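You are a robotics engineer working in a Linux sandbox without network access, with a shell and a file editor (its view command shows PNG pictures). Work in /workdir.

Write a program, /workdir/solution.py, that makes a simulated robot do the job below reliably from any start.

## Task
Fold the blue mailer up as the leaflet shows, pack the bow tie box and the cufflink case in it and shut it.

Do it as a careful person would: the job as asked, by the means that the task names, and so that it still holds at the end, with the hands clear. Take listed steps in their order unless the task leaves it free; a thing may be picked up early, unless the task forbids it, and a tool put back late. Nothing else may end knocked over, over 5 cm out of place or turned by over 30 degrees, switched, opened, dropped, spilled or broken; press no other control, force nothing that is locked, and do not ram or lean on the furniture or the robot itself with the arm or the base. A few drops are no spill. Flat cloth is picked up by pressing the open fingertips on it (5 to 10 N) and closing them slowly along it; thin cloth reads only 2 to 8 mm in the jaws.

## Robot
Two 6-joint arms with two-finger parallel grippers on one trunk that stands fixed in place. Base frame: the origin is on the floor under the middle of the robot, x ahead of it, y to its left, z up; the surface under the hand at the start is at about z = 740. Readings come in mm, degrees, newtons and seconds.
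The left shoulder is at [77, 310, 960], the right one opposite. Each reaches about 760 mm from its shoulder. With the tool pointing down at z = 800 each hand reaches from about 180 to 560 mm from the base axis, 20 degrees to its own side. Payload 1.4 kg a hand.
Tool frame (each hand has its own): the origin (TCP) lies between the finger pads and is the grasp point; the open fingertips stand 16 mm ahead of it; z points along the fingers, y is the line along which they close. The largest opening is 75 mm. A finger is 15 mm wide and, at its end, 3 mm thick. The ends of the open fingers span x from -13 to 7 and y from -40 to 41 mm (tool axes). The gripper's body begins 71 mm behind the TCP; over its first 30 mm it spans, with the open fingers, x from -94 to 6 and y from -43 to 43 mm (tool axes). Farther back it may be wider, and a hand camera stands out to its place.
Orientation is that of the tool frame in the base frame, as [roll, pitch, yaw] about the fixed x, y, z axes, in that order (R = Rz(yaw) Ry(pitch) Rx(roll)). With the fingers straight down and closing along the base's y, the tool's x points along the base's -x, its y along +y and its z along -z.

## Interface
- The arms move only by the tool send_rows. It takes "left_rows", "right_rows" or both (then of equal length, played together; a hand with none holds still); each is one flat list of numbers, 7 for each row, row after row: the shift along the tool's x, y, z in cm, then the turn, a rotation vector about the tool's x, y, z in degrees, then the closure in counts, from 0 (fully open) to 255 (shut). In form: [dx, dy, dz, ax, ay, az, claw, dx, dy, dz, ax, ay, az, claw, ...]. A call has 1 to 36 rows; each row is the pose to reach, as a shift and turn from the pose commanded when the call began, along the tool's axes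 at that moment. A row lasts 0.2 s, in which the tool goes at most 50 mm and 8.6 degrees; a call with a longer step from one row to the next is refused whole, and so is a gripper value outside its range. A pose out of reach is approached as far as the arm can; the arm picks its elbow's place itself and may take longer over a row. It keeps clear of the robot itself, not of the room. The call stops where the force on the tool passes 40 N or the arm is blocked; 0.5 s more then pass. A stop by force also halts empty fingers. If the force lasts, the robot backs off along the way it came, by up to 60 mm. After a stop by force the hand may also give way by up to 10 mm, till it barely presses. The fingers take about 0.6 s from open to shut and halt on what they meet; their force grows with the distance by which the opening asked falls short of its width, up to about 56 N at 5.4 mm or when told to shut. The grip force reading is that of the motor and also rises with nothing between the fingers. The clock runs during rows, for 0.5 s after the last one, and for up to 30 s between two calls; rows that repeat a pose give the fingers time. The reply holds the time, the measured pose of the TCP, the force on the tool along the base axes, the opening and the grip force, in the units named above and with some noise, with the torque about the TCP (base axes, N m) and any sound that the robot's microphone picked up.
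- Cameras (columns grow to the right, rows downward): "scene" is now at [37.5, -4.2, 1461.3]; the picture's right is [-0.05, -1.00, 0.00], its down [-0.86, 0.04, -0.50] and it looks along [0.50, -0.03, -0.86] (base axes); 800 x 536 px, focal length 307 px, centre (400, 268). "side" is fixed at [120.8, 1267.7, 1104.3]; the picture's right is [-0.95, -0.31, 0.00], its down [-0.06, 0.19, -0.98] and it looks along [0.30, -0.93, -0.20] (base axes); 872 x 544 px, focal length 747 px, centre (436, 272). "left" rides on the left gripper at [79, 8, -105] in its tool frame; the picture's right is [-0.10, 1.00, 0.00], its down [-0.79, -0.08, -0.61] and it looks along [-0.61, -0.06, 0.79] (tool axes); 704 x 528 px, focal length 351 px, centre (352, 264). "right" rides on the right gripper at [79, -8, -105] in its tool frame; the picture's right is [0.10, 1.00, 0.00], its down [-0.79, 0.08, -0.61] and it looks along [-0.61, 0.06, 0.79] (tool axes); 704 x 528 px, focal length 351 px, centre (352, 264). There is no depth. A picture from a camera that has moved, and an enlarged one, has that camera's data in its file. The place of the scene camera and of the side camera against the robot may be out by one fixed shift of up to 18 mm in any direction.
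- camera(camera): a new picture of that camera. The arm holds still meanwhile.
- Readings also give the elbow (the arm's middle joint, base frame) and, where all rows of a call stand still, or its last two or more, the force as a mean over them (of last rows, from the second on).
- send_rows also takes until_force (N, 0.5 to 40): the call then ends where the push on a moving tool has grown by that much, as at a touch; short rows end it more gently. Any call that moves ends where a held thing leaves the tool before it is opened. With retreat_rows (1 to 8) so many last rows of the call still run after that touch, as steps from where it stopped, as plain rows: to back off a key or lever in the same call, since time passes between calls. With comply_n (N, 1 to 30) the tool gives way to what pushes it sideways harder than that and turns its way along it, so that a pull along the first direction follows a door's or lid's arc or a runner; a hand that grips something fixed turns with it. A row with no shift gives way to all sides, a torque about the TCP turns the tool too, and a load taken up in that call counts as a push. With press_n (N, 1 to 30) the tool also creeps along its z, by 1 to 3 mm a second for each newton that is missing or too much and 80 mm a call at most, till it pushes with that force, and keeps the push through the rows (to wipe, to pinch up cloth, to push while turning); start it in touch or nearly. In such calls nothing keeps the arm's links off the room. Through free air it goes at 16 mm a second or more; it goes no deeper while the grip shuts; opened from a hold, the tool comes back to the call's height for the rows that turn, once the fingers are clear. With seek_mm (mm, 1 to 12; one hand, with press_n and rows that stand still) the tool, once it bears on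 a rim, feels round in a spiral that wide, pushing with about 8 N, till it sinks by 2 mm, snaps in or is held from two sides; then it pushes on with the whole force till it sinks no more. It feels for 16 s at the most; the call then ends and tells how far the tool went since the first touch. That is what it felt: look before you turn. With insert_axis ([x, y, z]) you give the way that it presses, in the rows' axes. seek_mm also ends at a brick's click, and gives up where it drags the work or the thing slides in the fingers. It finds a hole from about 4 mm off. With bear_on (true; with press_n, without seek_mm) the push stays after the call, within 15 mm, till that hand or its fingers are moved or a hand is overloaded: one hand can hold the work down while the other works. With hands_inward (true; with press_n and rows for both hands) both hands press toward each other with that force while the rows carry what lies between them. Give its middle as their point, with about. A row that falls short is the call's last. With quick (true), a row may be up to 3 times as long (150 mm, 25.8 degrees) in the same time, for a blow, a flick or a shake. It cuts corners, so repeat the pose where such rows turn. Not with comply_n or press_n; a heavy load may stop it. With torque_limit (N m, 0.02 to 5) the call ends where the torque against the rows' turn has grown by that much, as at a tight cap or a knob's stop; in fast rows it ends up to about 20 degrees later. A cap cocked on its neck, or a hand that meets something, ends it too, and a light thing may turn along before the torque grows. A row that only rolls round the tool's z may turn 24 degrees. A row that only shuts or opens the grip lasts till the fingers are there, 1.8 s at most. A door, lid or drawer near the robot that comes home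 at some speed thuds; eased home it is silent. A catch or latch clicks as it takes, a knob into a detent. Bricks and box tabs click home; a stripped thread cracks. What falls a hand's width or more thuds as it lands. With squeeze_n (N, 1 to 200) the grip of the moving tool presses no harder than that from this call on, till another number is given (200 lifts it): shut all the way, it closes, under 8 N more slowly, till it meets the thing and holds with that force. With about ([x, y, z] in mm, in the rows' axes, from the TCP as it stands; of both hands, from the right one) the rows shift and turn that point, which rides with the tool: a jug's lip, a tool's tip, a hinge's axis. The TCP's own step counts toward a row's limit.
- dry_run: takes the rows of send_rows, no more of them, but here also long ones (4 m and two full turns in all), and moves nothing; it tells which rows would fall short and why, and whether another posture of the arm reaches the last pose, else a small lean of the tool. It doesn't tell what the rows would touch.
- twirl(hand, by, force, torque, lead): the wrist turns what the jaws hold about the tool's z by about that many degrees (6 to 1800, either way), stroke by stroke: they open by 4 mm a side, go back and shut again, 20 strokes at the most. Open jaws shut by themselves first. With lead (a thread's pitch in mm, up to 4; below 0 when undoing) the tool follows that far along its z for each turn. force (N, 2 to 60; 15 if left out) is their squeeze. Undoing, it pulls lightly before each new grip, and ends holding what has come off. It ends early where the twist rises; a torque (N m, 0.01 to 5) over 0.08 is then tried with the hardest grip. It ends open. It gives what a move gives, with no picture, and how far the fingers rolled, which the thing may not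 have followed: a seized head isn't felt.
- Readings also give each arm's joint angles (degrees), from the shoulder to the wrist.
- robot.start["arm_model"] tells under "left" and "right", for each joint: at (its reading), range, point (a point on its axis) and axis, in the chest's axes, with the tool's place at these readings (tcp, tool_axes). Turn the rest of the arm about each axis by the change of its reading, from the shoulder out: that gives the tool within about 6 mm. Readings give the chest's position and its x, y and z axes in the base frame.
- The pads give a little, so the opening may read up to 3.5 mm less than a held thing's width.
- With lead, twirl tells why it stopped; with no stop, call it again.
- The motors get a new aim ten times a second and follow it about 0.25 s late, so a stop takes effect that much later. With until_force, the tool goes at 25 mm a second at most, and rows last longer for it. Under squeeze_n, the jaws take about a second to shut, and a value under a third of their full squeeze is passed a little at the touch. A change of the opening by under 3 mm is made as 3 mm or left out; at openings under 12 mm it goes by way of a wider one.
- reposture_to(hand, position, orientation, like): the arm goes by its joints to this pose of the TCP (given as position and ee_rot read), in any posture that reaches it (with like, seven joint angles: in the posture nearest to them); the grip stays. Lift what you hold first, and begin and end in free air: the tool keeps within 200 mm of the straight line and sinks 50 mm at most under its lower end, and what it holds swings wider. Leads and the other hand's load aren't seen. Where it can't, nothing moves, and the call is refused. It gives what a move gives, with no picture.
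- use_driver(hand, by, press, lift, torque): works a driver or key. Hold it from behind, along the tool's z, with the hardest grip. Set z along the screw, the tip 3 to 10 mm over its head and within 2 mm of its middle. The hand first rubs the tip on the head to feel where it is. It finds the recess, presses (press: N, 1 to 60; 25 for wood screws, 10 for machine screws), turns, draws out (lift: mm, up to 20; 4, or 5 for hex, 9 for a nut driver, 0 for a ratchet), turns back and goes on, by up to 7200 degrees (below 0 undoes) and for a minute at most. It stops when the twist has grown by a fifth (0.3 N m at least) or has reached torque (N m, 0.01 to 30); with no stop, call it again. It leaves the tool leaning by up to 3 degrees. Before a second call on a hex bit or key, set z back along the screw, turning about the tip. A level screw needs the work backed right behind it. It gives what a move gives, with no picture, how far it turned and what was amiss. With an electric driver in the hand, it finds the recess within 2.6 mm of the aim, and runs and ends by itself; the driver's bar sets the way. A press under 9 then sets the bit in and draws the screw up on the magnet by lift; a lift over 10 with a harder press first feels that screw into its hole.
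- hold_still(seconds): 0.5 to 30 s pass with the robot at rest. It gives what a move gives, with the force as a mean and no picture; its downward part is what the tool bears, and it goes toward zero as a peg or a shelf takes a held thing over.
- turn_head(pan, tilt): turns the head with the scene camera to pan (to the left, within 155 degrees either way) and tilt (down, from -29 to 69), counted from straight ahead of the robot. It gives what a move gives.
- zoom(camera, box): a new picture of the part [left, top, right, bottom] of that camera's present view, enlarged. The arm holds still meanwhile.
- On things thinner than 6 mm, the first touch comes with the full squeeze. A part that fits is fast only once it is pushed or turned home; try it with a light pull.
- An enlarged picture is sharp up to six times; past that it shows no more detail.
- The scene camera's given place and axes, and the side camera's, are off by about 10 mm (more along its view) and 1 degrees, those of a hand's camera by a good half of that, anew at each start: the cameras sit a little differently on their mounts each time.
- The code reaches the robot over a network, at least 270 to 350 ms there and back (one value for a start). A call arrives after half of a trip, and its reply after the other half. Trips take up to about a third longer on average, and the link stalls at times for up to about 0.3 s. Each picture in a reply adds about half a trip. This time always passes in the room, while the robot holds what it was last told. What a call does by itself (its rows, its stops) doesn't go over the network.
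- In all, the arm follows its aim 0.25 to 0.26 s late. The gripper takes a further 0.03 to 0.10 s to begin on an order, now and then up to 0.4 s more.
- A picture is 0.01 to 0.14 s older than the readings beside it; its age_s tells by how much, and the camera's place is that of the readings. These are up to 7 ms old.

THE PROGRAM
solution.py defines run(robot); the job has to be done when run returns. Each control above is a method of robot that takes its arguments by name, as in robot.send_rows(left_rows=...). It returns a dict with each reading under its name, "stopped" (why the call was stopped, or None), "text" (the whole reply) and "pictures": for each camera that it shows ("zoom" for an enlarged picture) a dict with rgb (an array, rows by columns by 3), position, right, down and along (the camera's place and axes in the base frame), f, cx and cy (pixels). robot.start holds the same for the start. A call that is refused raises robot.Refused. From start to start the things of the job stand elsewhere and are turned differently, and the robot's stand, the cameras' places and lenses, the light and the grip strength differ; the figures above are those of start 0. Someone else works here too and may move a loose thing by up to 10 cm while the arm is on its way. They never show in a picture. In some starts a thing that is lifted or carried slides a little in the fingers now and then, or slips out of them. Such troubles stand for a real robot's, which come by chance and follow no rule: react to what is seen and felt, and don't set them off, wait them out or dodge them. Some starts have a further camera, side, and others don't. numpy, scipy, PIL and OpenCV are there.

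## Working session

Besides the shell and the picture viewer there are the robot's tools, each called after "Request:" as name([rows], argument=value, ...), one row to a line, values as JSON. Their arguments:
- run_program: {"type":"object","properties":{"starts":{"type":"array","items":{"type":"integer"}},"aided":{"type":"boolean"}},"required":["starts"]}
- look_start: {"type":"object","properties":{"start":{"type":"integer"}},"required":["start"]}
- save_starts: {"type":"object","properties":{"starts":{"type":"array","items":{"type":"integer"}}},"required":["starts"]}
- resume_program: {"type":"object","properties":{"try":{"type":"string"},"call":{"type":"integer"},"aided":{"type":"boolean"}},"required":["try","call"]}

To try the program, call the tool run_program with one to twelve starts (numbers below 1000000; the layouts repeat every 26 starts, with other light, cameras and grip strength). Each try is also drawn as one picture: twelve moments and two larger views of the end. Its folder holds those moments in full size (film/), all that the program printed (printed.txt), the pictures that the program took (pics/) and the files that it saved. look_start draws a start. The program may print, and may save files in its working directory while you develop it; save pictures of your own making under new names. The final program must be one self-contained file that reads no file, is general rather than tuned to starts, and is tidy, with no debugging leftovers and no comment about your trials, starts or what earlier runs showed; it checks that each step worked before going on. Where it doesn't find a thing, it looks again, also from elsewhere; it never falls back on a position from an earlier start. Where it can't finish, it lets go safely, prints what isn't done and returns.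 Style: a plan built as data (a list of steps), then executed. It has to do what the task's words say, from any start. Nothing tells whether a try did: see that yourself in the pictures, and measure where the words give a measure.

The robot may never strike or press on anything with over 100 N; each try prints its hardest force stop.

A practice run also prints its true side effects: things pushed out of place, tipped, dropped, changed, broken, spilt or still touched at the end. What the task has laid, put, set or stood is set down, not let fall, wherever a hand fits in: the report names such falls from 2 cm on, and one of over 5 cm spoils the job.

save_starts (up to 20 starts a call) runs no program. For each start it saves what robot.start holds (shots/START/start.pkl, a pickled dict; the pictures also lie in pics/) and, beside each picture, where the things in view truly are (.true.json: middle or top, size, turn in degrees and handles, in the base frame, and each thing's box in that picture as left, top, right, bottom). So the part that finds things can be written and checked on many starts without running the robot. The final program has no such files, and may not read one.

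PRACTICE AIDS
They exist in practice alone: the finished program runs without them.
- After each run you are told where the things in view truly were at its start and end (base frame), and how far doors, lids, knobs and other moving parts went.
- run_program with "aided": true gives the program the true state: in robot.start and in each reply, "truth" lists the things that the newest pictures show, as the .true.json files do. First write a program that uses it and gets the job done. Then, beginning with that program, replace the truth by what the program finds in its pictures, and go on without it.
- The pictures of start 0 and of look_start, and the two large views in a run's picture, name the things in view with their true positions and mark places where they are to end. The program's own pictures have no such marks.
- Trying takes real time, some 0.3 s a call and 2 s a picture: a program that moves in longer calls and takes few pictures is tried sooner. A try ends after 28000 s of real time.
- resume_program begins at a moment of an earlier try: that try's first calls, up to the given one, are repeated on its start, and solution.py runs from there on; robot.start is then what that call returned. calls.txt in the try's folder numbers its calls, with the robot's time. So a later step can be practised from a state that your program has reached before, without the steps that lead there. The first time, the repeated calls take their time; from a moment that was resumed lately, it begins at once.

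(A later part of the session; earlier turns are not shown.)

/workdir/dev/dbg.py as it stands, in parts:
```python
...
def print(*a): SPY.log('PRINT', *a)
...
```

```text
truly, at the start (base frame, mm): blue mailer middle [417.0, -130.0, 741.0], turned -12.0 degrees; bow tie box middle [495.0, 308.0, 749.0], turned -13.0 degrees; blue mailer inside top [417.0, -126.0, 743.0], turned -12.0 degrees; cufflink case middle [450.0, -498.0, 751.0], turned -16.0 degrees; blue mailer front wall middle [398.0, -220.0, 741.0], turned to 0.0 degrees (shut 90.0, open 0.0); blue mailer left front ear middle [279.0, -194.0, 741.0], turned to -0.0 degrees (shut 90.0, open 0.0); blue mailer right front ear middle [517.0, -243.0, 741.0], turned to -0.0 degrees (shut 90.0, open 0.0); blue mailer left outer wall middle [287.0, -103.0, 741.0], turned to -0.0 degrees (shut 90.0, open 0.0); blue mailer left wall top middle [251.0, -95.0, 741.0], turned to -0.0 degrees (shut 90.0, open 0.0); blue mailer left inner wall middle [216.0, -88.0, 741.0], turned to -0.0 degrees (shut 90.0, open 0.0); blue mailer right outer wall middle [546.0, -156.0, 741.0], turned to -0.0 degrees (shut 90.0, open 0.0); blue mailer back wall middle [435.0, -39.0, 741.0], turned to -0.0 degrees (shut 90.0, open 0.0); blue mailer left back ear middle [316.0, -16.0, 741.0], turned to 0.0 degrees (shut 90.0, open 0.0); blue mailer right wall top middle [582.0, -164.0, 741.0], turned to 0.0 degrees (shut 90.0, open 0.0); blue mailer tuck flap middle [471.0, 135.0, 741.0], turned to -0.0 degrees (shut 90.0, open 0.0); blue mailer right inner wall middle [617.0, -171.0, 741.0], turned to 0.0 degrees (shut 90.0, open 0.0)
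truly, at the end (base frame, mm): blue mailer middle [457.0, -3.0, 741.0], turned -85.0 degrees; bow tie box middle [488.0, 2.0, 752.0], turned 94.0 degrees; blue mailer inside top [461.0, -3.0, 743.0], turned -85.0 degrees; cufflink case middle [438.0, -16.0, 754.0], turned -85.0 degrees; blue mailer right front ear middle [432.0, -101.0, 774.0], turned to 89.5 degrees (shut 90.0, open 0.0); blue mailer left wall top middle [449.0, 91.0, 809.0], turned to 81.3 degrees (shut 90.0, open 0.0); blue mailer right wall top middle [465.0, -98.0, 809.0], turned to 83.7 degrees (shut 90.0, open 0.0); blue mailer left front ear middle [416.0, 89.0, 774.0], turned to 89.5 degrees (shut 90.0, open 0.0)
truly, parts that move: blue mailer front wall turns from 90 (shut) to 0 (open) degrees: 0 at the start, 0 to 140.3 on the way, 89.4 at the end; blue mailer left front ear turns from 90 (shut) to 0 (open) degrees: -0 at the start, -8.3 to 161.5 on the way, 89.5 at the end; blue mailer right front ear turns from 90 (shut) to 0 (open) degrees: -0 at the start, -8.3 to 161.8 on the way, 89.5 at the end; blue mailer left outer wall turns from 90 (shut) to 0 (open) degrees: -0 at the start, -0 to 90.4 on the way, 89.6 at the end; blue mailer left wall top turns from 90 (shut) to 0 (open) degrees: -0 at the start, -0 to 98.1 on the way, 81.3 at the end; blue mailer left inner wall turns from 90 (shut) to 0 (open) degrees: -0 at the start, -0 to 108.8 on the way, 98 at the end; blue mailer right outer wall turns from 90 (shut) to 0 (open) degrees: -0 at the start, -0 to 90.4 on the way, 89.6 at the end; blue mailer back wall turns from 90 (shut) to 0 (open) degrees: -0 at the start, -0 to 152.1 on the way, 90.9 at the end
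The mailer is folded, packed and shut.

start 132: the program ran to its end; ended at 801 s after 324 calls; force stops 0; side effects: none; picture: runs/074_start132/film.png
truly, at the start (base frame, mm): blue mailer middle [474.0, 107.0, 741.0], turned -57.0 degrees; bow tie box middle [426.0, 407.0, 749.0], turned -28.0 degrees; blue mailer inside top [477.0, 109.0, 743.0], turned -57.0 degrees; cufflink case middle [355.0, -130.0, 751.0], turned -104.0 degrees; blue mailer left inner wall middle [362.0, 279.0, 741.0], turned to 0.0 degrees (shut 90.0, open 0.0); blue mailer left wall top middle [382.0, 249.0, 741.0], turned to 0.0 degrees (shut 90.0, open 0.0); blue mailer left outer wall middle [402.0, 218.0, 741.0], turned to -0.0 degrees (shut 90.0, open 0.0); blue mailer left back ear middle [484.0, 258.0, 741.0], turned to 0.0 degrees (shut 90.0, open 0.0); blue mailer right front ear middle [463.0, -44.0, 741.0], turned to -0.0 degrees (shut 90.0, open 0.0)
truly, at the end (base frame, mm): blue mailer middle [456.0, -3.0, 741.0], turned -88.0 degrees; bow tie box middle [488.0, 0.0, 752.0], turned 91.0 degrees; blue mailer inside top [460.0, -3.0, 743.0], turned -88.0 degrees; cufflink case middle [438.0, -15.0, 754.0], turned -88.0 degrees; blue mailer left wall top middle [453.0, 92.0, 809.0], turned to 81.4 degrees (shut 90.0, open 0.0); blue mailer left front ear middle [420.0, 91.0, 774.0], turned to 89.5 degrees (shut 90.0, open 0.0); blue mailer right front ear middle [426.0, -99.0, 774.0], turned to 89.5 degrees (shut 90.0, open 0.0); blue mailer left outer wall middle [453.0, 95.0, 775.0], turned to 89.6 degrees (shut 90.0, open 0.0); blue mailer right wall top middle [459.0, -98.0, 809.0], turned to 80.9 degrees (shut 90.0, open 0.0)
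truly, parts that move: blue mailer left inner wall turns from 90 (shut) to 0 (open) degrees: 0 at the start, 0 to 105.4 on the way, 97.9 at the end; blue mailer left wall top turns from 90 (shut) to 0 (open) degrees: 0 at the start, -0.1 to 98.4 on the way, 81.4 at the end; blue mailer left outer wall turns from 90 (shut) to 0 (open) degrees: -0 at the start, -0 to 90.4 on the way, 89.6 at the end; blue mailer left back ear turns from 90 (shut) to 0 (open) degrees: 0 at the start, -36.5 to 150.5 on the way, 89.5 at the end; blue mailer right front ear turns from 90 (shut) to 0 (open) degrees: -0 at the start, -7.8 to 161.1 on the way, 89.5 at the end; blue mailer left front ear turns from 90 (shut) to 0 (open) degrees: -0 at the start, -7.8 to 160.3 on the way, 89.5 at the end; blue mailer left lid wing turns from 90 (shut) to 0 (open) degrees: 0 at the start, -0.1 to 91.9 on the way, 89.1 at the end; blue mailer back wall turns from 90 (shut) to 0 (open) degrees: -0 at the start, -0 to 149 on the way, 90.9 at the end
The mailer is folded, packed and shut.

start 133: the program ran to its end; ended at 894 s after 354 calls; force stops 1, the hardest at 40 N; side effects: none; picture: runs/074_start133/film.png
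truly, at the start (base frame, mm): blue mailer middle [467.0, 150.0, 741.0], turned -163.0 degrees; bow tie box middle [541.0, 377.0, 749.0], turned -59.0 degrees; blue mailer inside top [468.0, 146.0, 743.0], turned -163.0 degrees; cufflink case middle [519.0, -406.0, 751.0], turned -173.0 degrees; blue mailer front wall middle [440.0, 238.0, 741.0], turned to 0.0 degrees (shut 90.0, open 0.0); blue mailer right front ear middle [324.0, 202.0, 741.0], turned to -0.0 degrees (shut 90.0, open 0.0)
truly, at the end (base frame, mm): blue mailer middle [458.0, 0.0, 741.0], turned -87.0 degrees; bow tie box middle [489.0, 5.0, 752.0], turned -88.0 degrees; blue mailer inside top [462.0, 1.0, 743.0], turned -87.0 degrees; cufflink case middle [439.0, -12.0, 754.0], turned -88.0 degrees; blue mailer right front ear middle [429.0, -96.0, 774.0], turned to 89.5 degrees (shut 90.0, open 0.0); blue mailer right wall top middle [462.0, -95.0, 809.0], turned to 80.3 degrees (shut 90.0, open 0.0); blue mailer left front ear middle [420.0, 94.0, 774.0], turned to 89.5 degrees (shut 90.0, open 0.0); blue mailer left wall top middle [453.0, 95.0, 809.0], turned to 80.7 degrees (shut 90.0, open 0.0)
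truly, parts that move: blue mailer front wall turns from 90 (shut) to 0 (open) degrees: 0 at the start, 0 to 140.9 on the way, 89.3 at the end; blue mailer right front ear turns from 90 (shut) to 0 (open) degrees: -0 at the start, -9.6 to 160.7 on the way, 89.5 at the end; blue mailer left front ear turns from 90 (shut) to 0 (open) degrees: -0 at the start, -9.6 to 160.2 on the way, 89.5 at the end; blue mailer right outer wall turns from 90 (shut) to 0 (open) degrees: -0 at the start, -0 to 90.4 on the way, 89.7 at the end; blue mailer right wall top turns from 90 (shut) to 0 (open) degrees: -0 at the start, -0.1 to 98.8 on the way, 80.3 at the end; blue mailer right inner wall turns from 90 (shut) to 0 (open) degrees: -0 at the start, -0.1 to 109.7 on the way, 99 at the end; blue mailer left outer wall turns from 90 (shut) to 0 (open) degrees: -0 at the start, -0 to 90.4 on the way, 89.7 at the end; blue mailer back wall turns from 90 (shut) to 0 (open) degrees: -0 at the start, -0 to 150.4 on the way, 91.1 at the end
bend up the front wall: a move was stopped in row 11 (left hand): the force on the tool passed its limit at 40 N (the readings are from after the stop); the commanded pose is now the measured one
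pack the cufflink case: the cufflink case is no longer where it was
The mailer is folded, packed and shut.

start 134: the program ran to its end; ended at 846 s after 330 calls; force stops 0; side effects: none; picture: runs/074_start134/film.png
truly, at the start (base frame, mm): blue mailer middle [447.0, 2.0, 741.0], turned 38.0 degrees; bow tie box middle [533.0, 450.0, 749.0], turned 56.0 degrees; blue mailer inside top [444.0, 5.0, 743.0], turned 38.0 degrees; cufflink case middle [506.0, -296.0, 751.0], turned 116.0 degrees; blue mailer tuck flap middle [282.0, 217.0, 741.0], turned to -0.0 degrees (shut 90.0, open 0.0); blue mailer lid middle [335.0, 148.0, 741.0], turned to -0.0 degrees (shut 90.0, open 0.0); blue mailer right lid wing middle [423.0, 216.0, 741.0], turned to 0.0 degrees (shut 90.0, open 0.0); blue mailer back wall middle [390.0, 76.0, 741.0], turned to -0.0 degrees (shut 90.0, open 0.0); blue mailer left lid wing middle [246.0, 80.0, 741.0], turned to -0.0 degrees (shut 90.0, open 0.0); blue mailer right back ear middle [487.0, 148.0, 741.0], turned to 0.0 degrees (shut 90.0, open 0.0); blue mailer left back ear middle [295.0, 1.0, 741.0], turned to 0.0 degrees (shut 90.0, open 0.0); blue mailer right outer wall middle [551.0, 83.0, 741.0], turned to -0.0 degrees (shut 90.0, open 0.0); blue mailer right wall top middle [580.0, 105.0, 741.0], turned to 0.0 degrees (shut 90.0, open 0.0); blue mailer right inner wall middle [609.0, 127.0, 741.0], turned to 0.0 degrees (shut 90.0, open 0.0); blue mailer left outer wall middle [342.0, -78.0, 741.0], turned to -0.0 degrees (shut 90.0, open 0.0); blue mailer left wall top middle [313.0, -101.0, 741.0], turned to -0.0 degrees (shut 90.0, open 0.0)
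truly, at the end (base frame, mm): blue mailer middle [417.0, -2.0, 741.0], turned -92.0 degrees; bow tie box middle [444.0, -5.0, 752.0], turned 85.0 degrees; blue mailer inside top [421.0, -2.0, 743.0], turned -92.0 degrees; cufflink case middle [388.0, -17.0, 754.0], turned 82.0 degrees; blue mailer right wall top middle [413.0, -97.0, 809.0], turned to 80.8 degrees (shut 90.0, open 0.0); blue mailer right front ear middle [380.0, -96.0, 774.0], turned to 89.5 degrees (shut 90.0, open 0.0); blue mailer right outer wall middle [413.0, -101.0, 775.0], turned to 89.7 degrees (shut 90.0, open 0.0); blue mailer left front ear middle [388.0, 94.0, 774.0], turned to 89.5 degrees (shut 90.0, open 0.0); blue mailer left wall top middle [421.0, 93.0, 809.0], turned to 81.2 degrees (shut 90.0, open 0.0); blue mailer right inner wall middle [413.0, -94.0, 777.0], turned to 98.5 degrees (shut 90.0, open 0.0); blue mailer right lid wing middle [414.0, -90.0, 781.0], turned to 89.1 degrees (shut 90.0, open 0.0); blue mailer left outer wall middle [421.0, 96.0, 775.0], turned to 89.7 degrees (shut 90.0, open 0.0)
truly, parts that move: blue mailer tuck flap turns from 90 (shut) to 0 (open) degrees: -0 at the start, -0 to 127.2 on the way, 88.4 at the end; blue mailer lid turns from 90 (shut) to 0 (open) degrees: -0 at the start, -18.1 to 91.2 on the way, 91.2 at the end; blue mailer right lid wing turns from 90 (shut) to 0 (open) degrees: 0 at the start, 0 to 90.6 on the way, 89.1 at the end; blue mailer back wall turns from 90 (shut) to 0 (open) degrees: -0 at the start, -0.1 to 156.1 on the way, 91.1 at the end; blue mailer left lid wing turns from 90 (shut) to 0 (open) degrees: -0 at the start, -0 to 94 on the way, 89.1 at the end; blue mailer right back ear turns from 90 (shut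) to 0 (open) degrees: 0 at the start, -61.8 to 152.7 on the way, 89.5 at the end; blue mailer left back ear turns from 90 (shut) to 0 (open) degrees: 0 at the start, -61.8 to 153.2 on the way, 89.5 at the end; blue mailer right outer wall turns from 90 (shut) to 0 (open) degrees: -0 at the start, -0 to 90.4 on the way, 89.7 at the end
fold the wings into the box: the work is out of reach
The mailer is folded, packed and shut.

start 135: the program ran to its end; ended at 805 s after 338 calls; force stops 0; side effects: none; picture: runs/074_start135/film.png
truly, at the start (base frame, mm): blue mailer middle [369.0, -16.0, 741.0], turned -108.0 degrees; bow tie box middle [599.0, 265.0, 749.0], turned -139.0 degrees; blue mailer inside top [373.0, -18.0, 743.0], turned -108.0 degrees; cufflink case middle [318.0, -315.0, 751.0], turned -94.0 degrees; blue mailer right inner wall middle [307.0, -212.0, 741.0], turned to 0.0 degrees (shut 90.0, open 0.0); blue mailer right wall top middle [318.0, -177.0, 741.0], turned to 0.0 degrees (shut 90.0, open 0.0); blue mailer right outer wall middle [329.0, -142.0, 741.0], turned to -0.0 degrees (shut 90.0, open 0.0); blue mailer right back ear middle [419.0, -160.0, 741.0], turned to 0.0 degrees (shut 90.0, open 0.0); blue mailer right front ear middle [245.0, -104.0, 741.0], turned to -0.0 degrees (shut 90.0, open 0.0); blue mailer right lid wing middle [510.0, -179.0, 741.0], turned to 0.0 degrees (shut 90.0, open 0.0); blue mailer back wall middle [457.0, -45.0, 741.0], turned to -0.0 degrees (shut 90.0, open 0.0); blue mailer front wall middle [281.0, 12.0, 741.0], turned to 0.0 degrees (shut 90.0, open 0.0); blue mailer lid middle [544.0, -73.0, 741.0], turned to -0.0 degrees (shut 90.0, open 0.0); blue mailer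 tuck flap middle [627.0, -99.0, 741.0], turned to -0.0 degrees (shut 90.0, open 0.0); blue mailer left inner wall middle [432.0, 179.0, 741.0], turned to 0.0 degrees (shut 90.0, open 0.0); blue mailer left back ear middle [493.0, 71.0, 741.0], turned to 0.0 degrees (shut 90.0, open 0.0)
truly, at the end (base frame, mm): blue mailer middle [440.0, -1.0, 741.0], turned -88.0 degrees; bow tie box middle [472.0, 10.0, 752.0], turned -88.0 degrees; blue mailer inside top [444.0, -1.0, 743.0], turned -88.0 degrees; cufflink case middle [421.0, -15.0, 754.0], turned -88.0 degrees; blue mailer right front ear middle [411.0, -98.0, 774.0], turned to 89.5 degrees (shut 90.0, open 0.0); blue mailer right wall top middle [444.0, -97.0, 809.0], turned to 81.3 degrees (shut 90.0, open 0.0); blue mailer left wall top middle [436.0, 94.0, 809.0], turned to 80.5 degrees (shut 90.0, open 0.0); blue mailer left front ear middle [403.0, 92.0, 774.0], turned to 89.5 degrees (shut 90.0, open 0.0); blue mailer right outer wall middle [444.0, -100.0, 775.0], turned to 89.6 degrees (shut 90.0, open 0.0); blue mailer right inner wall middle [444.0, -93.0, 777.0], turned to 98.0 degrees (shut 90.0, open 0.0); blue mailer left outer wall middle [436.0, 97.0, 775.0], turned to 89.7 degrees (shut 90.0, open 0.0)
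truly, parts that move: blue mailer right inner wall turns from 90 (shut) to 0 (open) degrees: 0 at the start, 0 to 105.5 on the way, 98 at the end; blue mailer right wall top turns from 90 (shut) to 0 (open) degrees: 0 at the start, 0 to 98.1 on the way, 81.3 at the end; blue mailer right outer wall turns from 90 (shut) to 0 (open) degrees: -0 at the start, -0 to 90.4 on the way, 89.6 at the end; blue mailer right back ear turns from 90 (shut) to 0 (open) degrees: 0 at the start, -53.7 to 152.6 on the way, 89.5 at the end; blue mailer right front ear turns from 90 (shut) to 0 (open) degrees: -0 at the start, -7.5 to 161.2 on the way, 89.5 at the end; blue mailer right lid wing turns from 90 (shut) to 0 (open) degrees: 0 at the start, 0 to 92 on the way, 89.1 at the end; blue mailer back wall turns from 90 (shut) to 0 (open) degrees: -0 at the start, -0 to 153.6 on the way, 90.8 at the end; blue mailer front wall turns from 90 (shut) to 0 (open) degrees: 0 at the start, 0 to 140 on the way, 89.4 at the end
pack the cufflink case: the cufflink case is no longer where it was
The mailer is folded, packed and shut.

start 136: the program ran to its end; ended at 874 s after 346 calls; force stops 1, the hardest at 40 N; side effects: none; picture: runs/074_start136/film.png
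truly, at the start (base frame, mm): blue mailer middle [479.0, 24.0, 741.0], turned -60.0 degrees; bow tie box middle [353.0, 306.0, 749.0], turned 23.0 degrees; blue mailer inside top [482.0, 26.0, 743.0], turned -60.0 degrees; cufflink case middle [511.0, -413.0, 751.0], turned 86.0 degrees; blue mailer left front ear middle [340.0, 84.0, 741.0], turned to -0.0 degrees (shut 90.0, open 0.0); blue mailer left wall top middle [395.0, 170.0, 741.0], turned to 0.0 degrees (shut 90.0, open 0.0); blue mailer left inner wall middle [377.0, 202.0, 741.0], turned to 0.0 degrees (shut 90.0, open 0.0); blue mailer left outer wall middle [414.0, 138.0, 741.0], turned to -0.0 degrees (shut 90.0, open 0.0); blue mailer right front ear middle [460.0, -127.0, 741.0], turned to -0.0 degrees (shut 90.0, open 0.0); blue mailer front wall middle [399.0, -22.0, 741.0], turned to 0.0 degrees (shut 90.0, open 0.0); blue mailer left back ear middle [498.0, 174.0, 741.0], turned to 0.0 degrees (shut 90.0, open 0.0); blue mailer right outer wall middle [544.0, -91.0, 741.0], turned to -0.0 degrees (shut 90.0, open 0.0); blue mailer right wall top middle [562.0, -123.0, 741.0], turned to 0.0 degrees (shut 90.0, open 0.0); blue mailer right inner wall middle [580.0, -155.0, 741.0], turned to 0.0 degrees (shut 90.0, open 0.0); blue mailer back wall middle [559.0, 70.0, 741.0], turned to -0.0 degrees (shut 90.0, open 0.0); blue mailer left lid wing middle [583.0, 212.0, 741.0], turned to 0.0 degrees (shut 90.0, open 0.0)
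truly, at the end (base frame, mm): blue mailer middle [442.0, -6.0, 741.0], turned -93.0 degrees; bow tie box middle [474.0, 2.0, 752.0], turned 87.0 degrees; blue mailer inside top [446.0, -6.0, 743.0], turned -93.0 degrees; cufflink case middle [419.0, -17.0, 754.0], turned 86.0 degrees; blue mailer right wall top middle [437.0, -101.0, 809.0], turned to 81.2 degrees (shut 90.0, open 0.0); blue mailer right front ear middle [404.0, -99.0, 774.0], turned to 89.5 degrees (shut 90.0, open 0.0); blue mailer left front ear middle [414.0, 91.0, 774.0], turned to 89.5 degrees (shut 90.0, open 0.0); blue mailer left wall top middle [447.0, 89.0, 809.0], turned to 80.9 degrees (shut 90.0, open 0.0); blue mailer right outer wall middle [437.0, -104.0, 775.0], turned to 89.7 degrees (shut 90.0, open 0.0)
truly, parts that move: blue mailer left front ear turns from 90 (shut) to 0 (open) degrees: -0 at the start, -8.9 to 161.3 on the way, 89.5 at the end; blue mailer left wall top turns from 90 (shut) to 0 (open) degrees: 0 at the start, -0.1 to 98.6 on the way, 80.9 at the end; blue mailer left inner wall turns from 90 (shut) to 0 (open) degrees: 0 at the start, 0 to 108.2 on the way, 98.4 at the end; blue mailer left outer wall turns from 90 (shut) to 0 (open) degrees: -0 at the start, -0 to 90.4 on the way, 89.7 at the end; blue mailer right front ear turns from 90 (shut) to 0 (open) degrees: -0 at the start, -8.9 to 161.5 on the way, 89.5 at the end; blue mailer front wall turns from 90 (shut) to 0 (open) degrees: 0 at the start, 0 to 140.6 on the way, 89.3 at the end; blue mailer left back ear turns from 90 (shut) to 0 (open) degrees: 0 at the start, -60.9 to 150.5 on the way, 89.5 at the end; blue mailer right outer wall turns from 90 (shut) to 0 (open) degrees: -0 at the start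, -0 to 90.4 on the way, 89.7 at the end
lay the blank out between the hands: a move was stopped in row 24 (left hand): the force on the tool passed its limit at 40 N (the readings are from after the stop); the commanded pose is now the measured one
The mailer is folded, packed and shut.

start 137: the program ran to its end; ended at 885 s after 349 calls; force stops 0; side effects: none; picture: runs/074_start137/film.png
truly, at the start (base frame, mm): blue mailer middle [426.0, -64.0, 741.0], turned -128.0 degrees; bow tie box middle [303.0, 322.0, 749.0], turned -12.0 degrees; blue mailer inside top [429.0, -67.0, 743.0], turned -128.0 degrees; cufflink case middle [359.0, -355.0, 751.0], turned 140.0 degrees; blue mailer right front ear middle [279.0, -103.0, 741.0], turned to -0.0 degrees (shut 90.0, open 0.0); blue mailer right outer wall middle [344.0, -168.0, 741.0], turned to -0.0 degrees (shut 90.0, open 0.0); blue mailer right wall top middle [321.0, -196.0, 741.0], turned to 0.0 degrees (shut 90.0, open 0.0); blue mailer right inner wall middle [299.0, -225.0, 741.0], turned to 0.0 degrees (shut 90.0, open 0.0); blue mailer right back ear middle [422.0, -216.0, 741.0], turned to 0.0 degrees (shut 90.0, open 0.0); blue mailer front wall middle [354.0, -7.0, 741.0], turned to 0.0 degrees (shut 90.0, open 0.0); blue mailer left front ear middle [430.0, 88.0, 741.0], turned to -0.0 degrees (shut 90.0, open 0.0); blue mailer back wall middle [499.0, -122.0, 741.0], turned to -0.0 degrees (shut 90.0, open 0.0); blue mailer right lid wing middle [501.0, -266.0, 741.0], turned to 0.0 degrees (shut 90.0, open 0.0); blue mailer left outer wall middle [508.0, 39.0, 741.0], turned to -0.0 degrees (shut 90.0, open 0.0); blue mailer lid middle [570.0, -178.0, 741.0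], turned to -0.0 degrees (shut 90.0, open 0.0); blue mailer left wall top middle [531.0, 68.0, 741.0], turned to 0.0 degrees (shut 90.0, open 0.0)
truly, at the end (base frame, mm): blue mailer middle [443.0, -3.0, 741.0], turned -87.0 degrees; bow tie box middle [474.0, 5.0, 752.0], turned 92.0 degrees; blue mailer inside top [447.0, -3.0, 743.0], turned -87.0 degrees; cufflink case middle [426.0, -20.0, 754.0], turned -87.0 degrees; blue mailer right front ear middle [415.0, -100.0, 774.0], turned to 89.5 degrees (shut 90.0, open 0.0); blue mailer left front ear middle [406.0, 90.0, 774.0], turned to 89.5 degrees (shut 90.0, open 0.0); blue mailer right wall top middle [447.0, -99.0, 809.0], turned to 81.0 degrees (shut 90.0, open 0.0); blue mailer left wall top middle [439.0, 92.0, 809.0], turned to 80.6 degrees (shut 90.0, open 0.0)
truly, parts that move: blue mailer right front ear turns from 90 (shut) to 0 (open) degrees: -0 at the start, -6.7 to 161 on the way, 89.5 at the end; blue mailer right outer wall turns from 90 (shut) to 0 (open) degrees: -0 at the start, -0 to 90.4 on the way, 89.7 at the end; blue mailer right wall top turns from 90 (shut) to 0 (open) degrees: 0 at the start, -0.1 to 98.1 on the way, 81 at the end; blue mailer right inner wall turns from 90 (shut) to 0 (open) degrees: 0 at the start, 0 to 109.6 on the way, 98.4 at the end; blue mailer right back ear turns from 90 (shut) to 0 (open) degrees: 0 at the start, -57.2 to 149.3 on the way, 89.5 at the end; blue mailer front wall turns from 90 (shut) to 0 (open) degrees: 0 at the start, 0 to 139.6 on the way, 89.4 at the end; blue mailer left front ear turns from 90 (shut) to 0 (open) degrees: -0 at the start, -6.7 to 158.5 on the way, 89.5 at the end; blue mailer back wall turns from 90 (shut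) to 0 (open) degrees: -0 at the start, -0 to 154.6 on the way, 90.8 at the end
The mailer is folded, packed and shut.

start 138: the program ran to its end; ended at 821 s after 326 calls; force stops 0; side effects: none; picture: runs/074_start138/film.png
truly, at the start (base frame, mm): blue mailer middle [475.0, -46.0, 741.0], turned -26.0 degrees; bow tie box middle [485.0, 340.0, 749.0], turned 73.0 degrees; blue mailer inside top [477.0, -42.0, 743.0], turned -26.0 degrees; cufflink case middle [373.0, -247.0, 751.0], turned 162.0 degrees; blue mailer left front ear middle [326.0, -75.0, 741.0], turned to -0.0 degrees (shut 90.0, open 0.0); blue mailer front wall middle [435.0, -129.0, 741.0], turned to 0.0 degrees (shut 90.0, open 0.0); blue mailer left outer wall middle [357.0, 12.0, 741.0], turned to -0.0 degrees (shut 90.0, open 0.0); blue mailer left inner wall middle [291.0, 44.0, 741.0], turned to -0.0 degrees (shut 90.0, open 0.0); blue mailer left wall top middle [324.0, 28.0, 741.0], turned to -0.0 degrees (shut 90.0, open 0.0); blue mailer left back ear middle [406.0, 89.0, 741.0], turned to 0.0 degrees (shut 90.0, open 0.0); blue mailer left lid wing middle [456.0, 168.0, 741.0], turned to 0.0 degrees (shut 90.0, open 0.0); blue mailer right front ear middle [544.0, -181.0, 741.0], turned to -0.0 degrees (shut 90.0, open 0.0); blue mailer back wall middle [516.0, 37.0, 741.0], turned to -0.0 degrees (shut 90.0, open 0.0); blue mailer lid middle [556.0, 119.0, 741.0], turned to -0.0 degrees (shut 90.0, open 0.0); blue mailer right outer wall middle [594.0, -104.0, 741.0], turned to -0.0 degrees (shut 90.0, open 0.0); blue mailer tuck flap middle [594.0, 197.0, 741.0], turned to -0.0 degrees (shut 90.0, open 0.0)
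truly, at the end (base frame, mm): blue mailer middle [452.0, 13.0, 741.0], turned -85.0 degrees; bow tie box middle [483.0, 22.0, 752.0], turned 95.0 degrees; blue mailer inside top [456.0, 14.0, 743.0], turned -85.0 degrees; cufflink case middle [435.0, -1.0, 754.0], turned -85.0 degrees; blue mailer left wall top middle [443.0, 108.0, 809.0], turned to 80.4 degrees (shut 90.0, open 0.0); blue mailer left front ear middle [410.0, 105.0, 774.0], turned to 89.5 degrees (shut 90.0, open 0.0); blue mailer left outer wall middle [443.0, 111.0, 775.0], turned to 89.7 degrees (shut 90.0, open 0.0)
truly, parts that move: blue mailer left front ear turns from 90 (shut) to 0 (open) degrees: -0 at the start, -10.7 to 161.7 on the way, 89.5 at the end; blue mailer front wall turns from 90 (shut) to 0 (open) degrees: 0 at the start, 0 to 141.5 on the way, 89.3 at the end; blue mailer left outer wall turns from 90 (shut) to 0 (open) degrees: -0 at the start, -0 to 90.4 on the way, 89.7 at the end; blue mailer left inner wall turns from 90 (shut) to 0 (open) degrees: -0 at the start, -0 to 101.2 on the way, 98.9 at the end; blue mailer left wall top turns from 90 (shut) to 0 (open) degrees: -0 at the start, -0 to 98.5 on the way, 80.4 at the end; blue mailer left back ear turns from 90 (shut) to 0 (open) degrees: 0 at the start, -53.8 to 152.8 on the way, 89.5 at the end; blue mailer left lid wing turns from 90 (shut) to 0 (open) degrees: 0 at the start, -0.1 to 91.3 on the way, 89.1 at the end; blue mailer right front ear turns from 90 (shut) to 0 (open) degrees: -0 at the start, -10.7 to 159.7 on the way, 89.5 at the end
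The mailer is folded, packed and shut.

start 140: the program ran to its end; ended at 836 s after 326 calls; force stops 0; side effects: none; picture: runs/074_start140/film.png
truly, at the start (base frame, mm): blue mailer middle [552.0, 69.0, 741.0], turned 31.0 degrees; bow tie box middle [589.0, 399.0, 749.0], turned 170.0 degrees; blue mailer inside top [550.0, 73.0, 743.0], turned 31.0 degrees; cufflink case middle [520.0, -401.0, 751.0], turned 176.0 degrees; blue mailer left lid wing middle [361.0, 168.0, 741.0], turned to 0.0 degrees (shut 90.0, open 0.0); blue mailer left back ear middle [401.0, 84.0, 741.0], turned to 0.0 degrees (shut 90.0, open 0.0); blue mailer lid middle [457.0, 226.0, 741.0], turned to -0.0 degrees (shut 90.0, open 0.0); blue mailer tuck flap middle [411.0, 300.0, 741.0], turned to -0.0 degrees (shut 90.0, open 0.0); blue mailer back wall middle [504.0, 148.0, 741.0], turned to -0.0 degrees (shut 90.0, open 0.0); blue mailer left outer wall middle [440.0, 0.0, 741.0], turned to -0.0 degrees (shut 90.0, open 0.0); blue mailer left wall top middle [408.0, -19.0, 741.0], turned to -0.0 degrees (shut 90.0, open 0.0); blue mailer left inner wall middle [377.0, -38.0, 741.0], turned to -0.0 degrees (shut 90.0, open 0.0); blue mailer right lid wing middle [552.0, 284.0, 741.0], turned to 0.0 degrees (shut 90.0, open 0.0); blue mailer right back ear middle [608.0, 210.0, 741.0], turned to 0.0 degrees (shut 90.0, open 0.0); blue mailer left front ear middle [496.0, -72.0, 741.0], turned to -0.0 degrees (shut 90.0, open 0.0); blue mailer front wall middle [600.0, -9.0, 741.0], turned to 0.0 degrees (shut 90.0, open 0.0)
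truly, at the end (base frame, mm): blue mailer middle [436.0, -4.0, 741.0], turned -88.0 degrees; bow tie box middle [467.0, 2.0, 752.0], turned -88.0 degrees; blue mailer inside top [440.0, -4.0, 743.0], turned -88.0 degrees; cufflink case middle [418.0, -14.0, 754.0], turned -89.0 degrees; blue mailer right front ear middle [406.0, -100.0, 774.0], turned to 89.5 degrees (shut 90.0, open 0.0); blue mailer left wall top middle [432.0, 91.0, 809.0], turned to 81.0 degrees (shut 90.0, open 0.0); blue mailer left front ear middle [399.0, 90.0, 774.0], turned to 89.5 degrees (shut 90.0, open 0.0); blue mailer right wall top middle [439.0, -99.0, 809.0], turned to 82.1 degrees (shut 90.0, open 0.0)
truly, parts that move: blue mailer left lid wing turns from 90 (shut) to 0 (open) degrees: 0 at the start, 0 to 91.6 on the way, 89.1 at the end; blue mailer left back ear turns from 90 (shut) to 0 (open) degrees: 0 at the start, -53.9 to 153.3 on the way, 89.5 at the end; blue mailer lid turns from 90 (shut) to 0 (open) degrees: -0 at the start, -15.7 to 91.2 on the way, 91.2 at the end; blue mailer tuck flap turns from 90 (shut) to 0 (open) degrees: -0 at the start, -0 to 129.8 on the way, 88.4 at the end; blue mailer back wall turns from 90 (shut) to 0 (open) degrees: -0 at the start, -0 to 153.7 on the way, 91.1 at the end; blue mailer left outer wall turns from 90 (shut) to 0 (open) degrees: -0 at the start, -1.4 to 90.4 on the way, 89.7 at the end; blue mailer left wall top turns from 90 (shut) to 0 (open) degrees: -0 at the start, -0 to 98 on the way, 81 at the end; blue mailer left inner wall turns from 90 (shut) to 0 (open) degrees: -0 at the start, -0 to 105.6 on the way, 98.4 at the end
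The mailer is folded, packed and shut.
```

```bash
cd /workdir; cat dev/ends.py; python3 dev/ends.py 074
```

```text
"""ends.py RUN: the last scene close-up and the last hand picture of each start"""
import sys,glob,cv2,numpy as np
tiles=[]
for d in sorted(glob.glob(f'runs/{sys.argv[1]}_start*'),key=lambda d:int(d.split('start')[1])):
    z=sorted(glob.glob(d+'/pics/*zoom*.png')); h=sorted(glob.glob(d+'/pics/*_right.png')+glob.glob(d+'/pics/*_left.png'))
    row=[]
    for f in (z[-1],h[-1]):
        im=cv2.resize(cv2.imread(f),(330,240),interpolation=cv2.INTER_AREA); im=((im/255.)**.65*255).astype(np.uint8)
        cv2.putText(im,d.split('start')[1]+' '+f.split('/')[-1][:3],(4,18),0,.6,(0,255,255),2); row.append(im)
    tiles.append(np.hstack(row))
while len(tiles)%2: tiles.append(np.zeros_like(tiles[0]))
cv2.imwrite('view/ends.png',np.vstack([np.hstack(tiles[i:i+2]) for i in range(0,len(tiles),2)]))
```

View /workdir/view/ends.png

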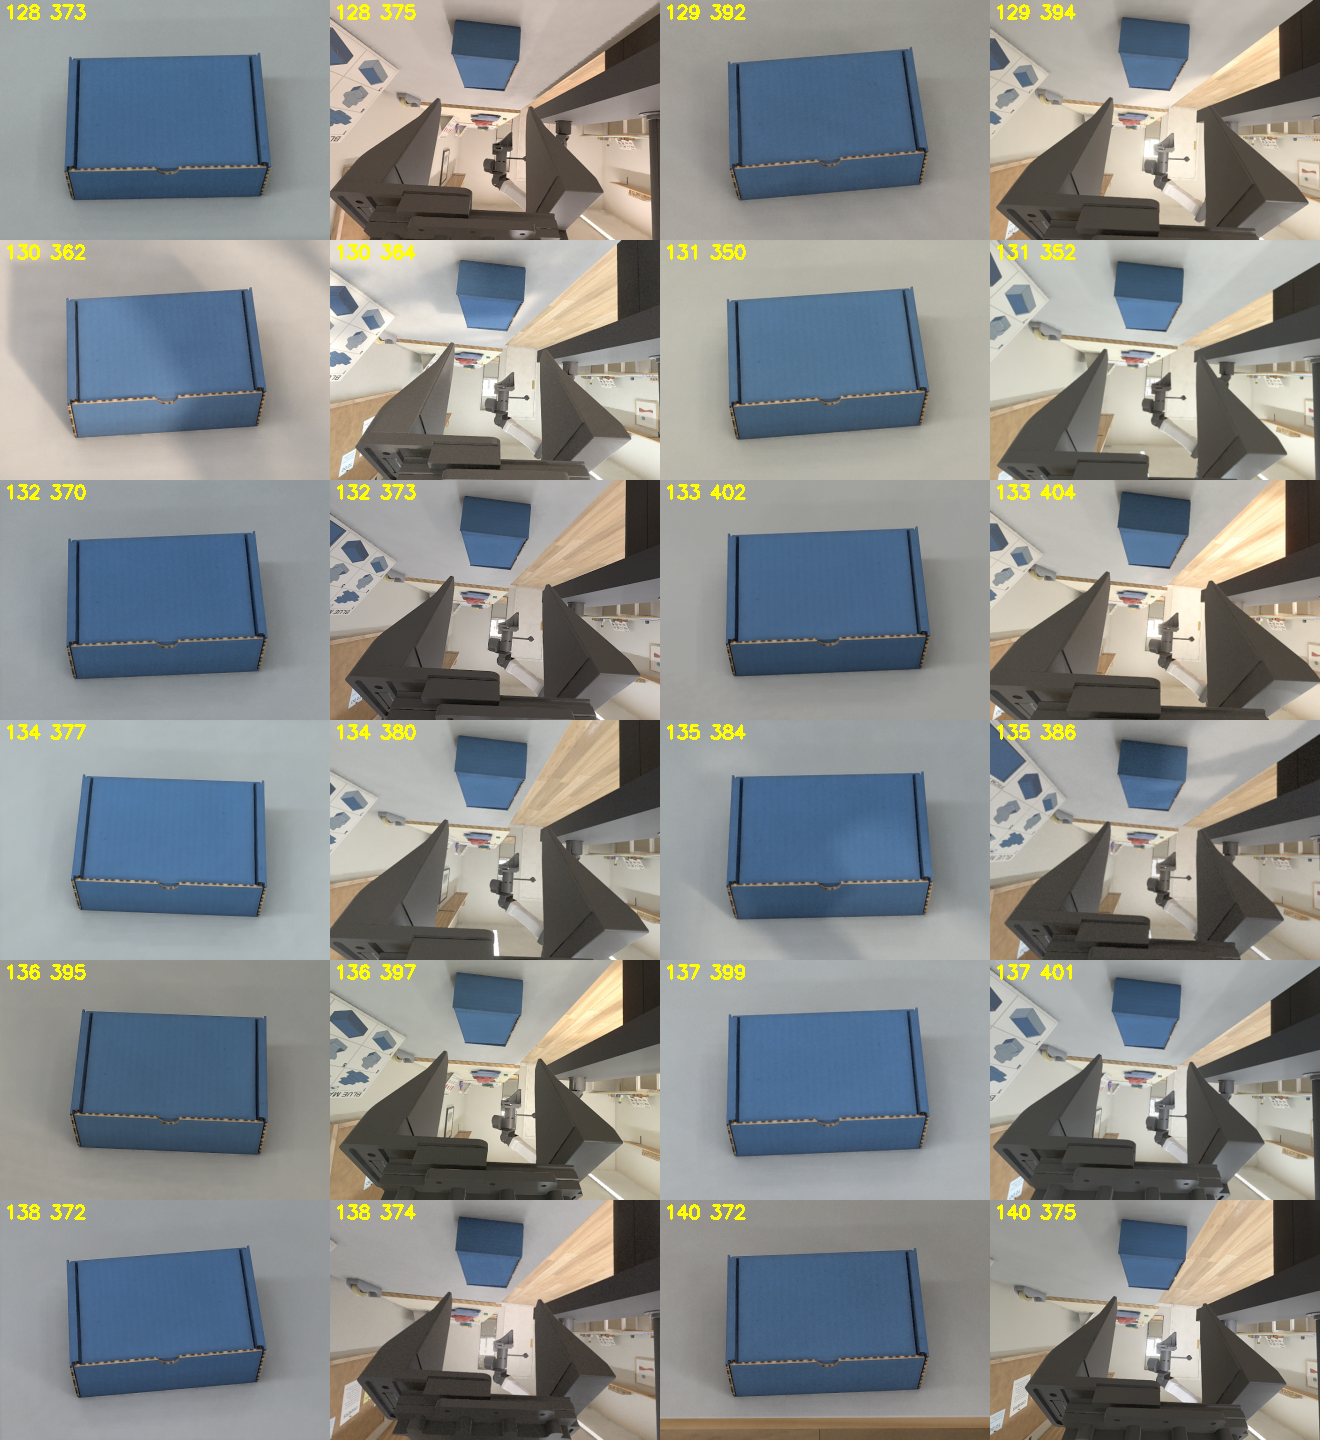

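```bash
cd /workdir; cat dev/pm.py; for s in 130 133 135; do ls runs/074_start$s/pics | grep -E "_(right|left).png" | tail -9 | tr '\n' ' '; echo; done; awk '{printf "%s:%s:%s ", $1,$2,substr($4,1,4)}' runs/074_start129/calls.txt | cut -d' ' -f185-240
```

```text
"""pm.py RUNDIR FROM TO [cols]: montage of the program's own pictures"""
import sys,glob,cv2,numpy as np
d,a,b=sys.argv[1],int(sys.argv[2]),int(sys.argv[3]); c=int(sys.argv[4]) if len(sys.argv)>4 else 5
t=[]
for f in sorted(glob.glob(f'runs/{d}/pics/*.png')):
    n=f.split('/')[-1][:-4]
    if a<=int(n[:3])<=b:
        im=cv2.resize(cv2.imread(f),(1400//c,1000//c),interpolation=cv2.INTER_AREA); im=((im/255.)**.65*255).astype(np.uint8)
        cv2.putText(im,n,(4,18),0,.6,(0,255,255),2); t.append(im)
while len(t)%c: t.append(np.zeros_like(t[0]))
cv2.imwrite('view/s.png',np.vstack([np.hstack(t[i:i+c]) for i in range(0,len(t),c)]))
038_right.png 040_right.png 050_right.png 258_left.png 277_right.png 290_right.png 322_right.png 341_right.png 364_right.png 
040_right.png 048_left.png 068_right.png 291_left.png 310_right.png 333_right.png 365_right.png 384_right.png 404_right.png 
035_right.png 043_left.png 063_right.png 281_left.png 300_right.png 312_right.png 344_right.png 363_right.png 386_right.png 
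185:451.9:send 186:452.3:zoom 187:455.9:send 188:456.3:dry_ 189:460.2:send 190:460.5:zoom 191:463.8:send 192:466.0:send 193:466.4:dry_ 194:468.4:send 195:468.8:zoom 196:470.7:send 197:472.8:send 198:474.3:send 199:479.6:send 200:482.3:send 201:489.1:hold 202:491.1:send 203:492.4:send 204:493.4:send 205:495.2:send 206:496.4:send 207:498.1:send 208:501.8:send 209:502.9:send 210:505.3:send 211:507.8:send 212:511.3:send 213:512.3:repo 214:516.2:send 215:517.2:repo 216:518.2:send 217:518.6:zoom 218:520.7:dry_ 219:524.8:send 220:525.1:zoom 221:528.7:send 222:529.1:dry_ 223:533.1:send 224:533.5:zoom 225:536.3:send 226:538.5:send 227:539.0:dry_ 228:541.1:send 229:541.4:zoom 230:543.3:send 231:545.4:send 232:546.8:send 233:552.1:send 234:554.8:send 235:561.6:hold 236:563.2:send 237:565.1:send 238:566.4:send 239:567.7:send 240:569.0:send
```

```bash
cd /workdir && python3 - <<'E'
import glob,cv2,numpy as np
rows=[]
for s,a,b in ((130,275,290),(133,308,333),(135,298,312)):
    fs=[f for f in sorted(glob.glob(f'runs/074_start{s}/pics/*.png')) if a<=int(f.split('/')[-1][:3])<=b]
    print(s,[f.split('/')[-1][:-4] for f in fs])
    fs=fs[:2]+fs[-3:]
    t=[]
    for f in fs:
        im=cv2.resize(cv2.imread(f),(280,200),interpolation=cv2.INTER_AREA); im=((im/255.)**.65*255).astype(np.uint8)
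        cv2.putText(im,f'{s} '+f.split('/')[-1][:-4],(4,18),0,.55,(0,255,255),2); t.append(im)
    rows.append(np.hstack(t))
cv2.imwrite('view/s.png',np.vstack(rows))
E
```

```text
130 ['275_zoom', '277_right', '286_zoom', '287_zoom', '288_zoom', '290_right']
133 ['310_right', '318_zoom', '319_zoom', '320_zoom', '323_zoom', '328_zoom', '329_zoom', '331_zoom', '333_right']
135 ['298_zoom', '300_right', '308_zoom', '309_zoom', '310_zoom', '312_right']
```

View /workdir/view/s.png

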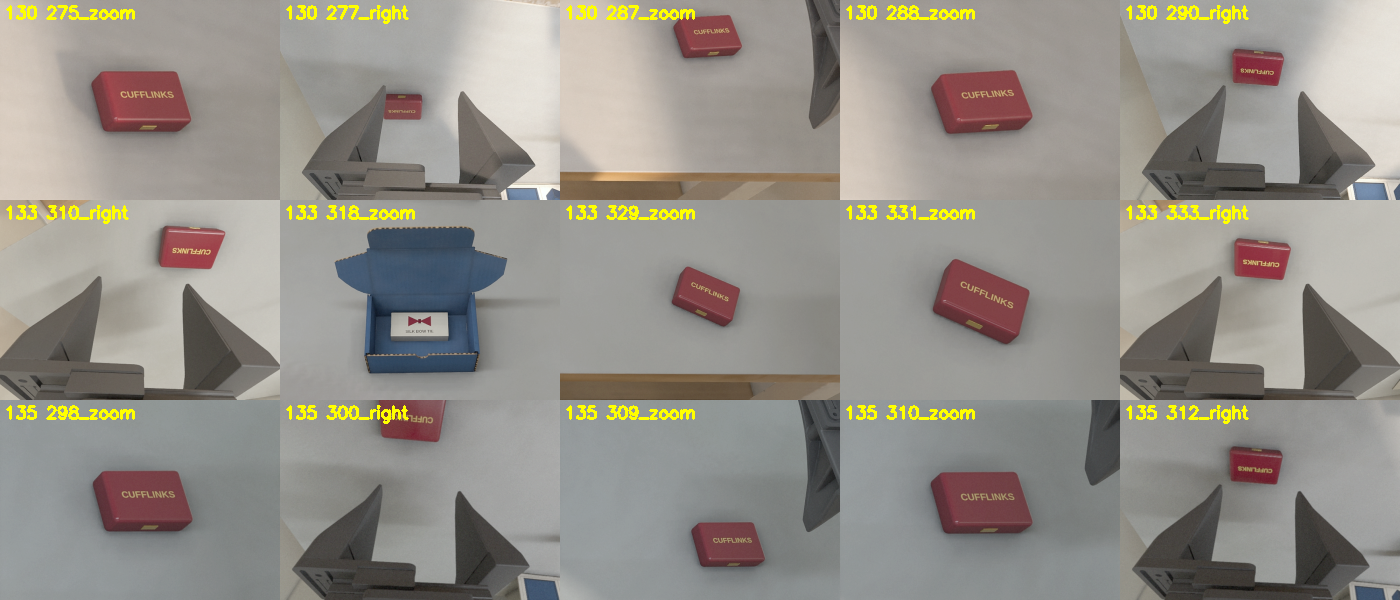

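```bash
cd /workdir && cat dev/reach.py dev/off.py; awk '{printf "%s:%s:%s ", $1,$2,substr($4,1,4)}' runs/074_start134/calls.txt | cut -d' ' -f250-300; ls runs/074_start134/pics | tail -32 | grep png | tr '\n' ' '
```

```text
"""share of random arm errors and box poses for which each late step is in reach, by the box's x"""
exec(open('dev/off.py').read())
j=job(0); rng=np.random.default_rng(1); ok=lambda c: any(map(j.rig.can_play,c))
def checks(m):
    r={}
    j.mailer=m.but({'back':85,'front':87})
    r['hold']=all(ok([j.take_wall(s,g,15)+j.leave_wall(s,g)]) for s in SIDES for g in [j.wall_grip(s*X,50*s*X,30)])
    r['ears']=all(ok(j.fold_ear(s,w,l) for l in LEANS) for s in SIDES for w in ('front','back'))
    r['right']=all(ok(j.right_back_wall(s,l) for l in (0,6,12)) for s in SIDES)
    r['roll']=all(ok(j.roll_side(s,j.wall_grip(-s*X,-50*s*X,30),l) for l in (25,20,15)) for s in SIDES)
    r['roll25']=all(ok(j.roll_side(s,j.wall_grip(-s*X,-50*s*X,30),l) for l in (25,)) for s in SIDES)
    r['seat']=all(ok(j.seat_tabs(s,l) for l in (5,10)) for s in SIDES)
    j.mailer=m.but({'back':89,'front':88,'lid':4,'tuck':15})
    r['wings']=ok(j.fold_wings(39)+j.lower_lid(RIGHT,l,39,70) for l in (25,15,35))
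    j.mailer=j.mailer.but({'lid':55}); r['tuck']=ok(j.fold_tuck(RIGHT,*s) for s in LID_SLANTS)
    j.mailer=j.mailer.but({'lid':45,'tuck':70}); r['shut']=ok(j.shut_lid(RIGHT,*s) for s in LID_SLANTS)
    return r
for x in map(int,sys.argv[1:]):
    R=[]
    for k in range(14):
        for s in SIDES: j.arms[s].model=Kinematics(s,rng.normal(size=18)*Kinematics.SPREAD*np.r_[np.ones(6)*.8,.3,.3,.5,np.ones(9)])
        R.append(checks(Mailer(dict(x=x,y=rng.uniform(-20,20),yaw=-90+rng.uniform(-6,6)))))
    print(x,{k:sum(r[k] for r in R) for k in R[0]})
"""offline helpers: a Job with ideal arms"""
import sys,glob,pickle,json,time
G={}; exec(''.join(open(f).read() for f in sorted(glob.glob('src/*.py'))),G); globals().update(G)
np.set_printoptions(precision=1, suppress=True, linewidth=200)
class Fake:
    class Refused(Exception): pass
    def __init__(s,n): s.start=pickle.load(open(f'shots/{n}/start.pkl','rb'))
def truth(n): return {t['name']:t for t in json.load(open(f'shots/{n}/pics/000_scene.true.json'))['things']}
def job(n):
    j=Job(Fake(n)); T=truth(n); m=T['blue mailer']; j.mailer=Mailer(dict(x=m['centre'][0],y=m['centre'][1],yaw=m['yaw']))
    j.edge=find_table_edge(View(j.rig.robot.start['pictures']['scene'])); j.lid_side=LEFT if abs(wrap(m['yaw']))<90 else RIGHT
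    return j
250:593.4:zoom 251:596.1:send 252:596.5:came 253:598.9:send 254:600.5:send 255:602.6:send 256:607.9:send 257:609.2:send 258:611.3:send 259:612.8:send 260:614.4:send 261:616.0:send 262:618.7:send 263:619.1:zoom 264:620.0:zoom 265:620.6:zoom 266:623.0:send 267:625.1:send 268:626.3:send 269:627.4:repo 270:628.7:send 271:629.8:repo 272:630.9:send 273:631.3:zoom 274:634.2:dry_ 275:638.2:send 276:638.6:zoom 277:642.3:send 278:647.0:send 279:649.9:send 280:653.0:send 281:658.7:send 282:660.1:send 283:663.0:send 284:666.0:send 285:678.8:hold 286:682.1:send 287:685.9:send 288:686.3:zoom 289:694.4:send 290:694.8:came 291:705.6:send 292:706.1:dry_ 293:712.2:send 294:712.5:zoom 295:714.1:send 296:715.6:send 297:717.1:send 298:718.6:send 299:720.1:send 300:721.5:send
294_zoom.png 295_zoom.png 297_right.png 308_zoom.png 309_zoom.png 310_zoom.png 319_zoom.png 322_zoom.png 335_zoom.png 338_right.png 342_zoom.png 354_zoom.png 356_right.png 361_zoom.png 377_zoom.png 380_right.png 
```

```bash
cd /workdir && sed -n '/^class Kinematics/,/^class /p' src/1_geom.py | head -70; grep -n "LIMITS\|RANGE" src/1_geom.py
```

```text
(no output)
```

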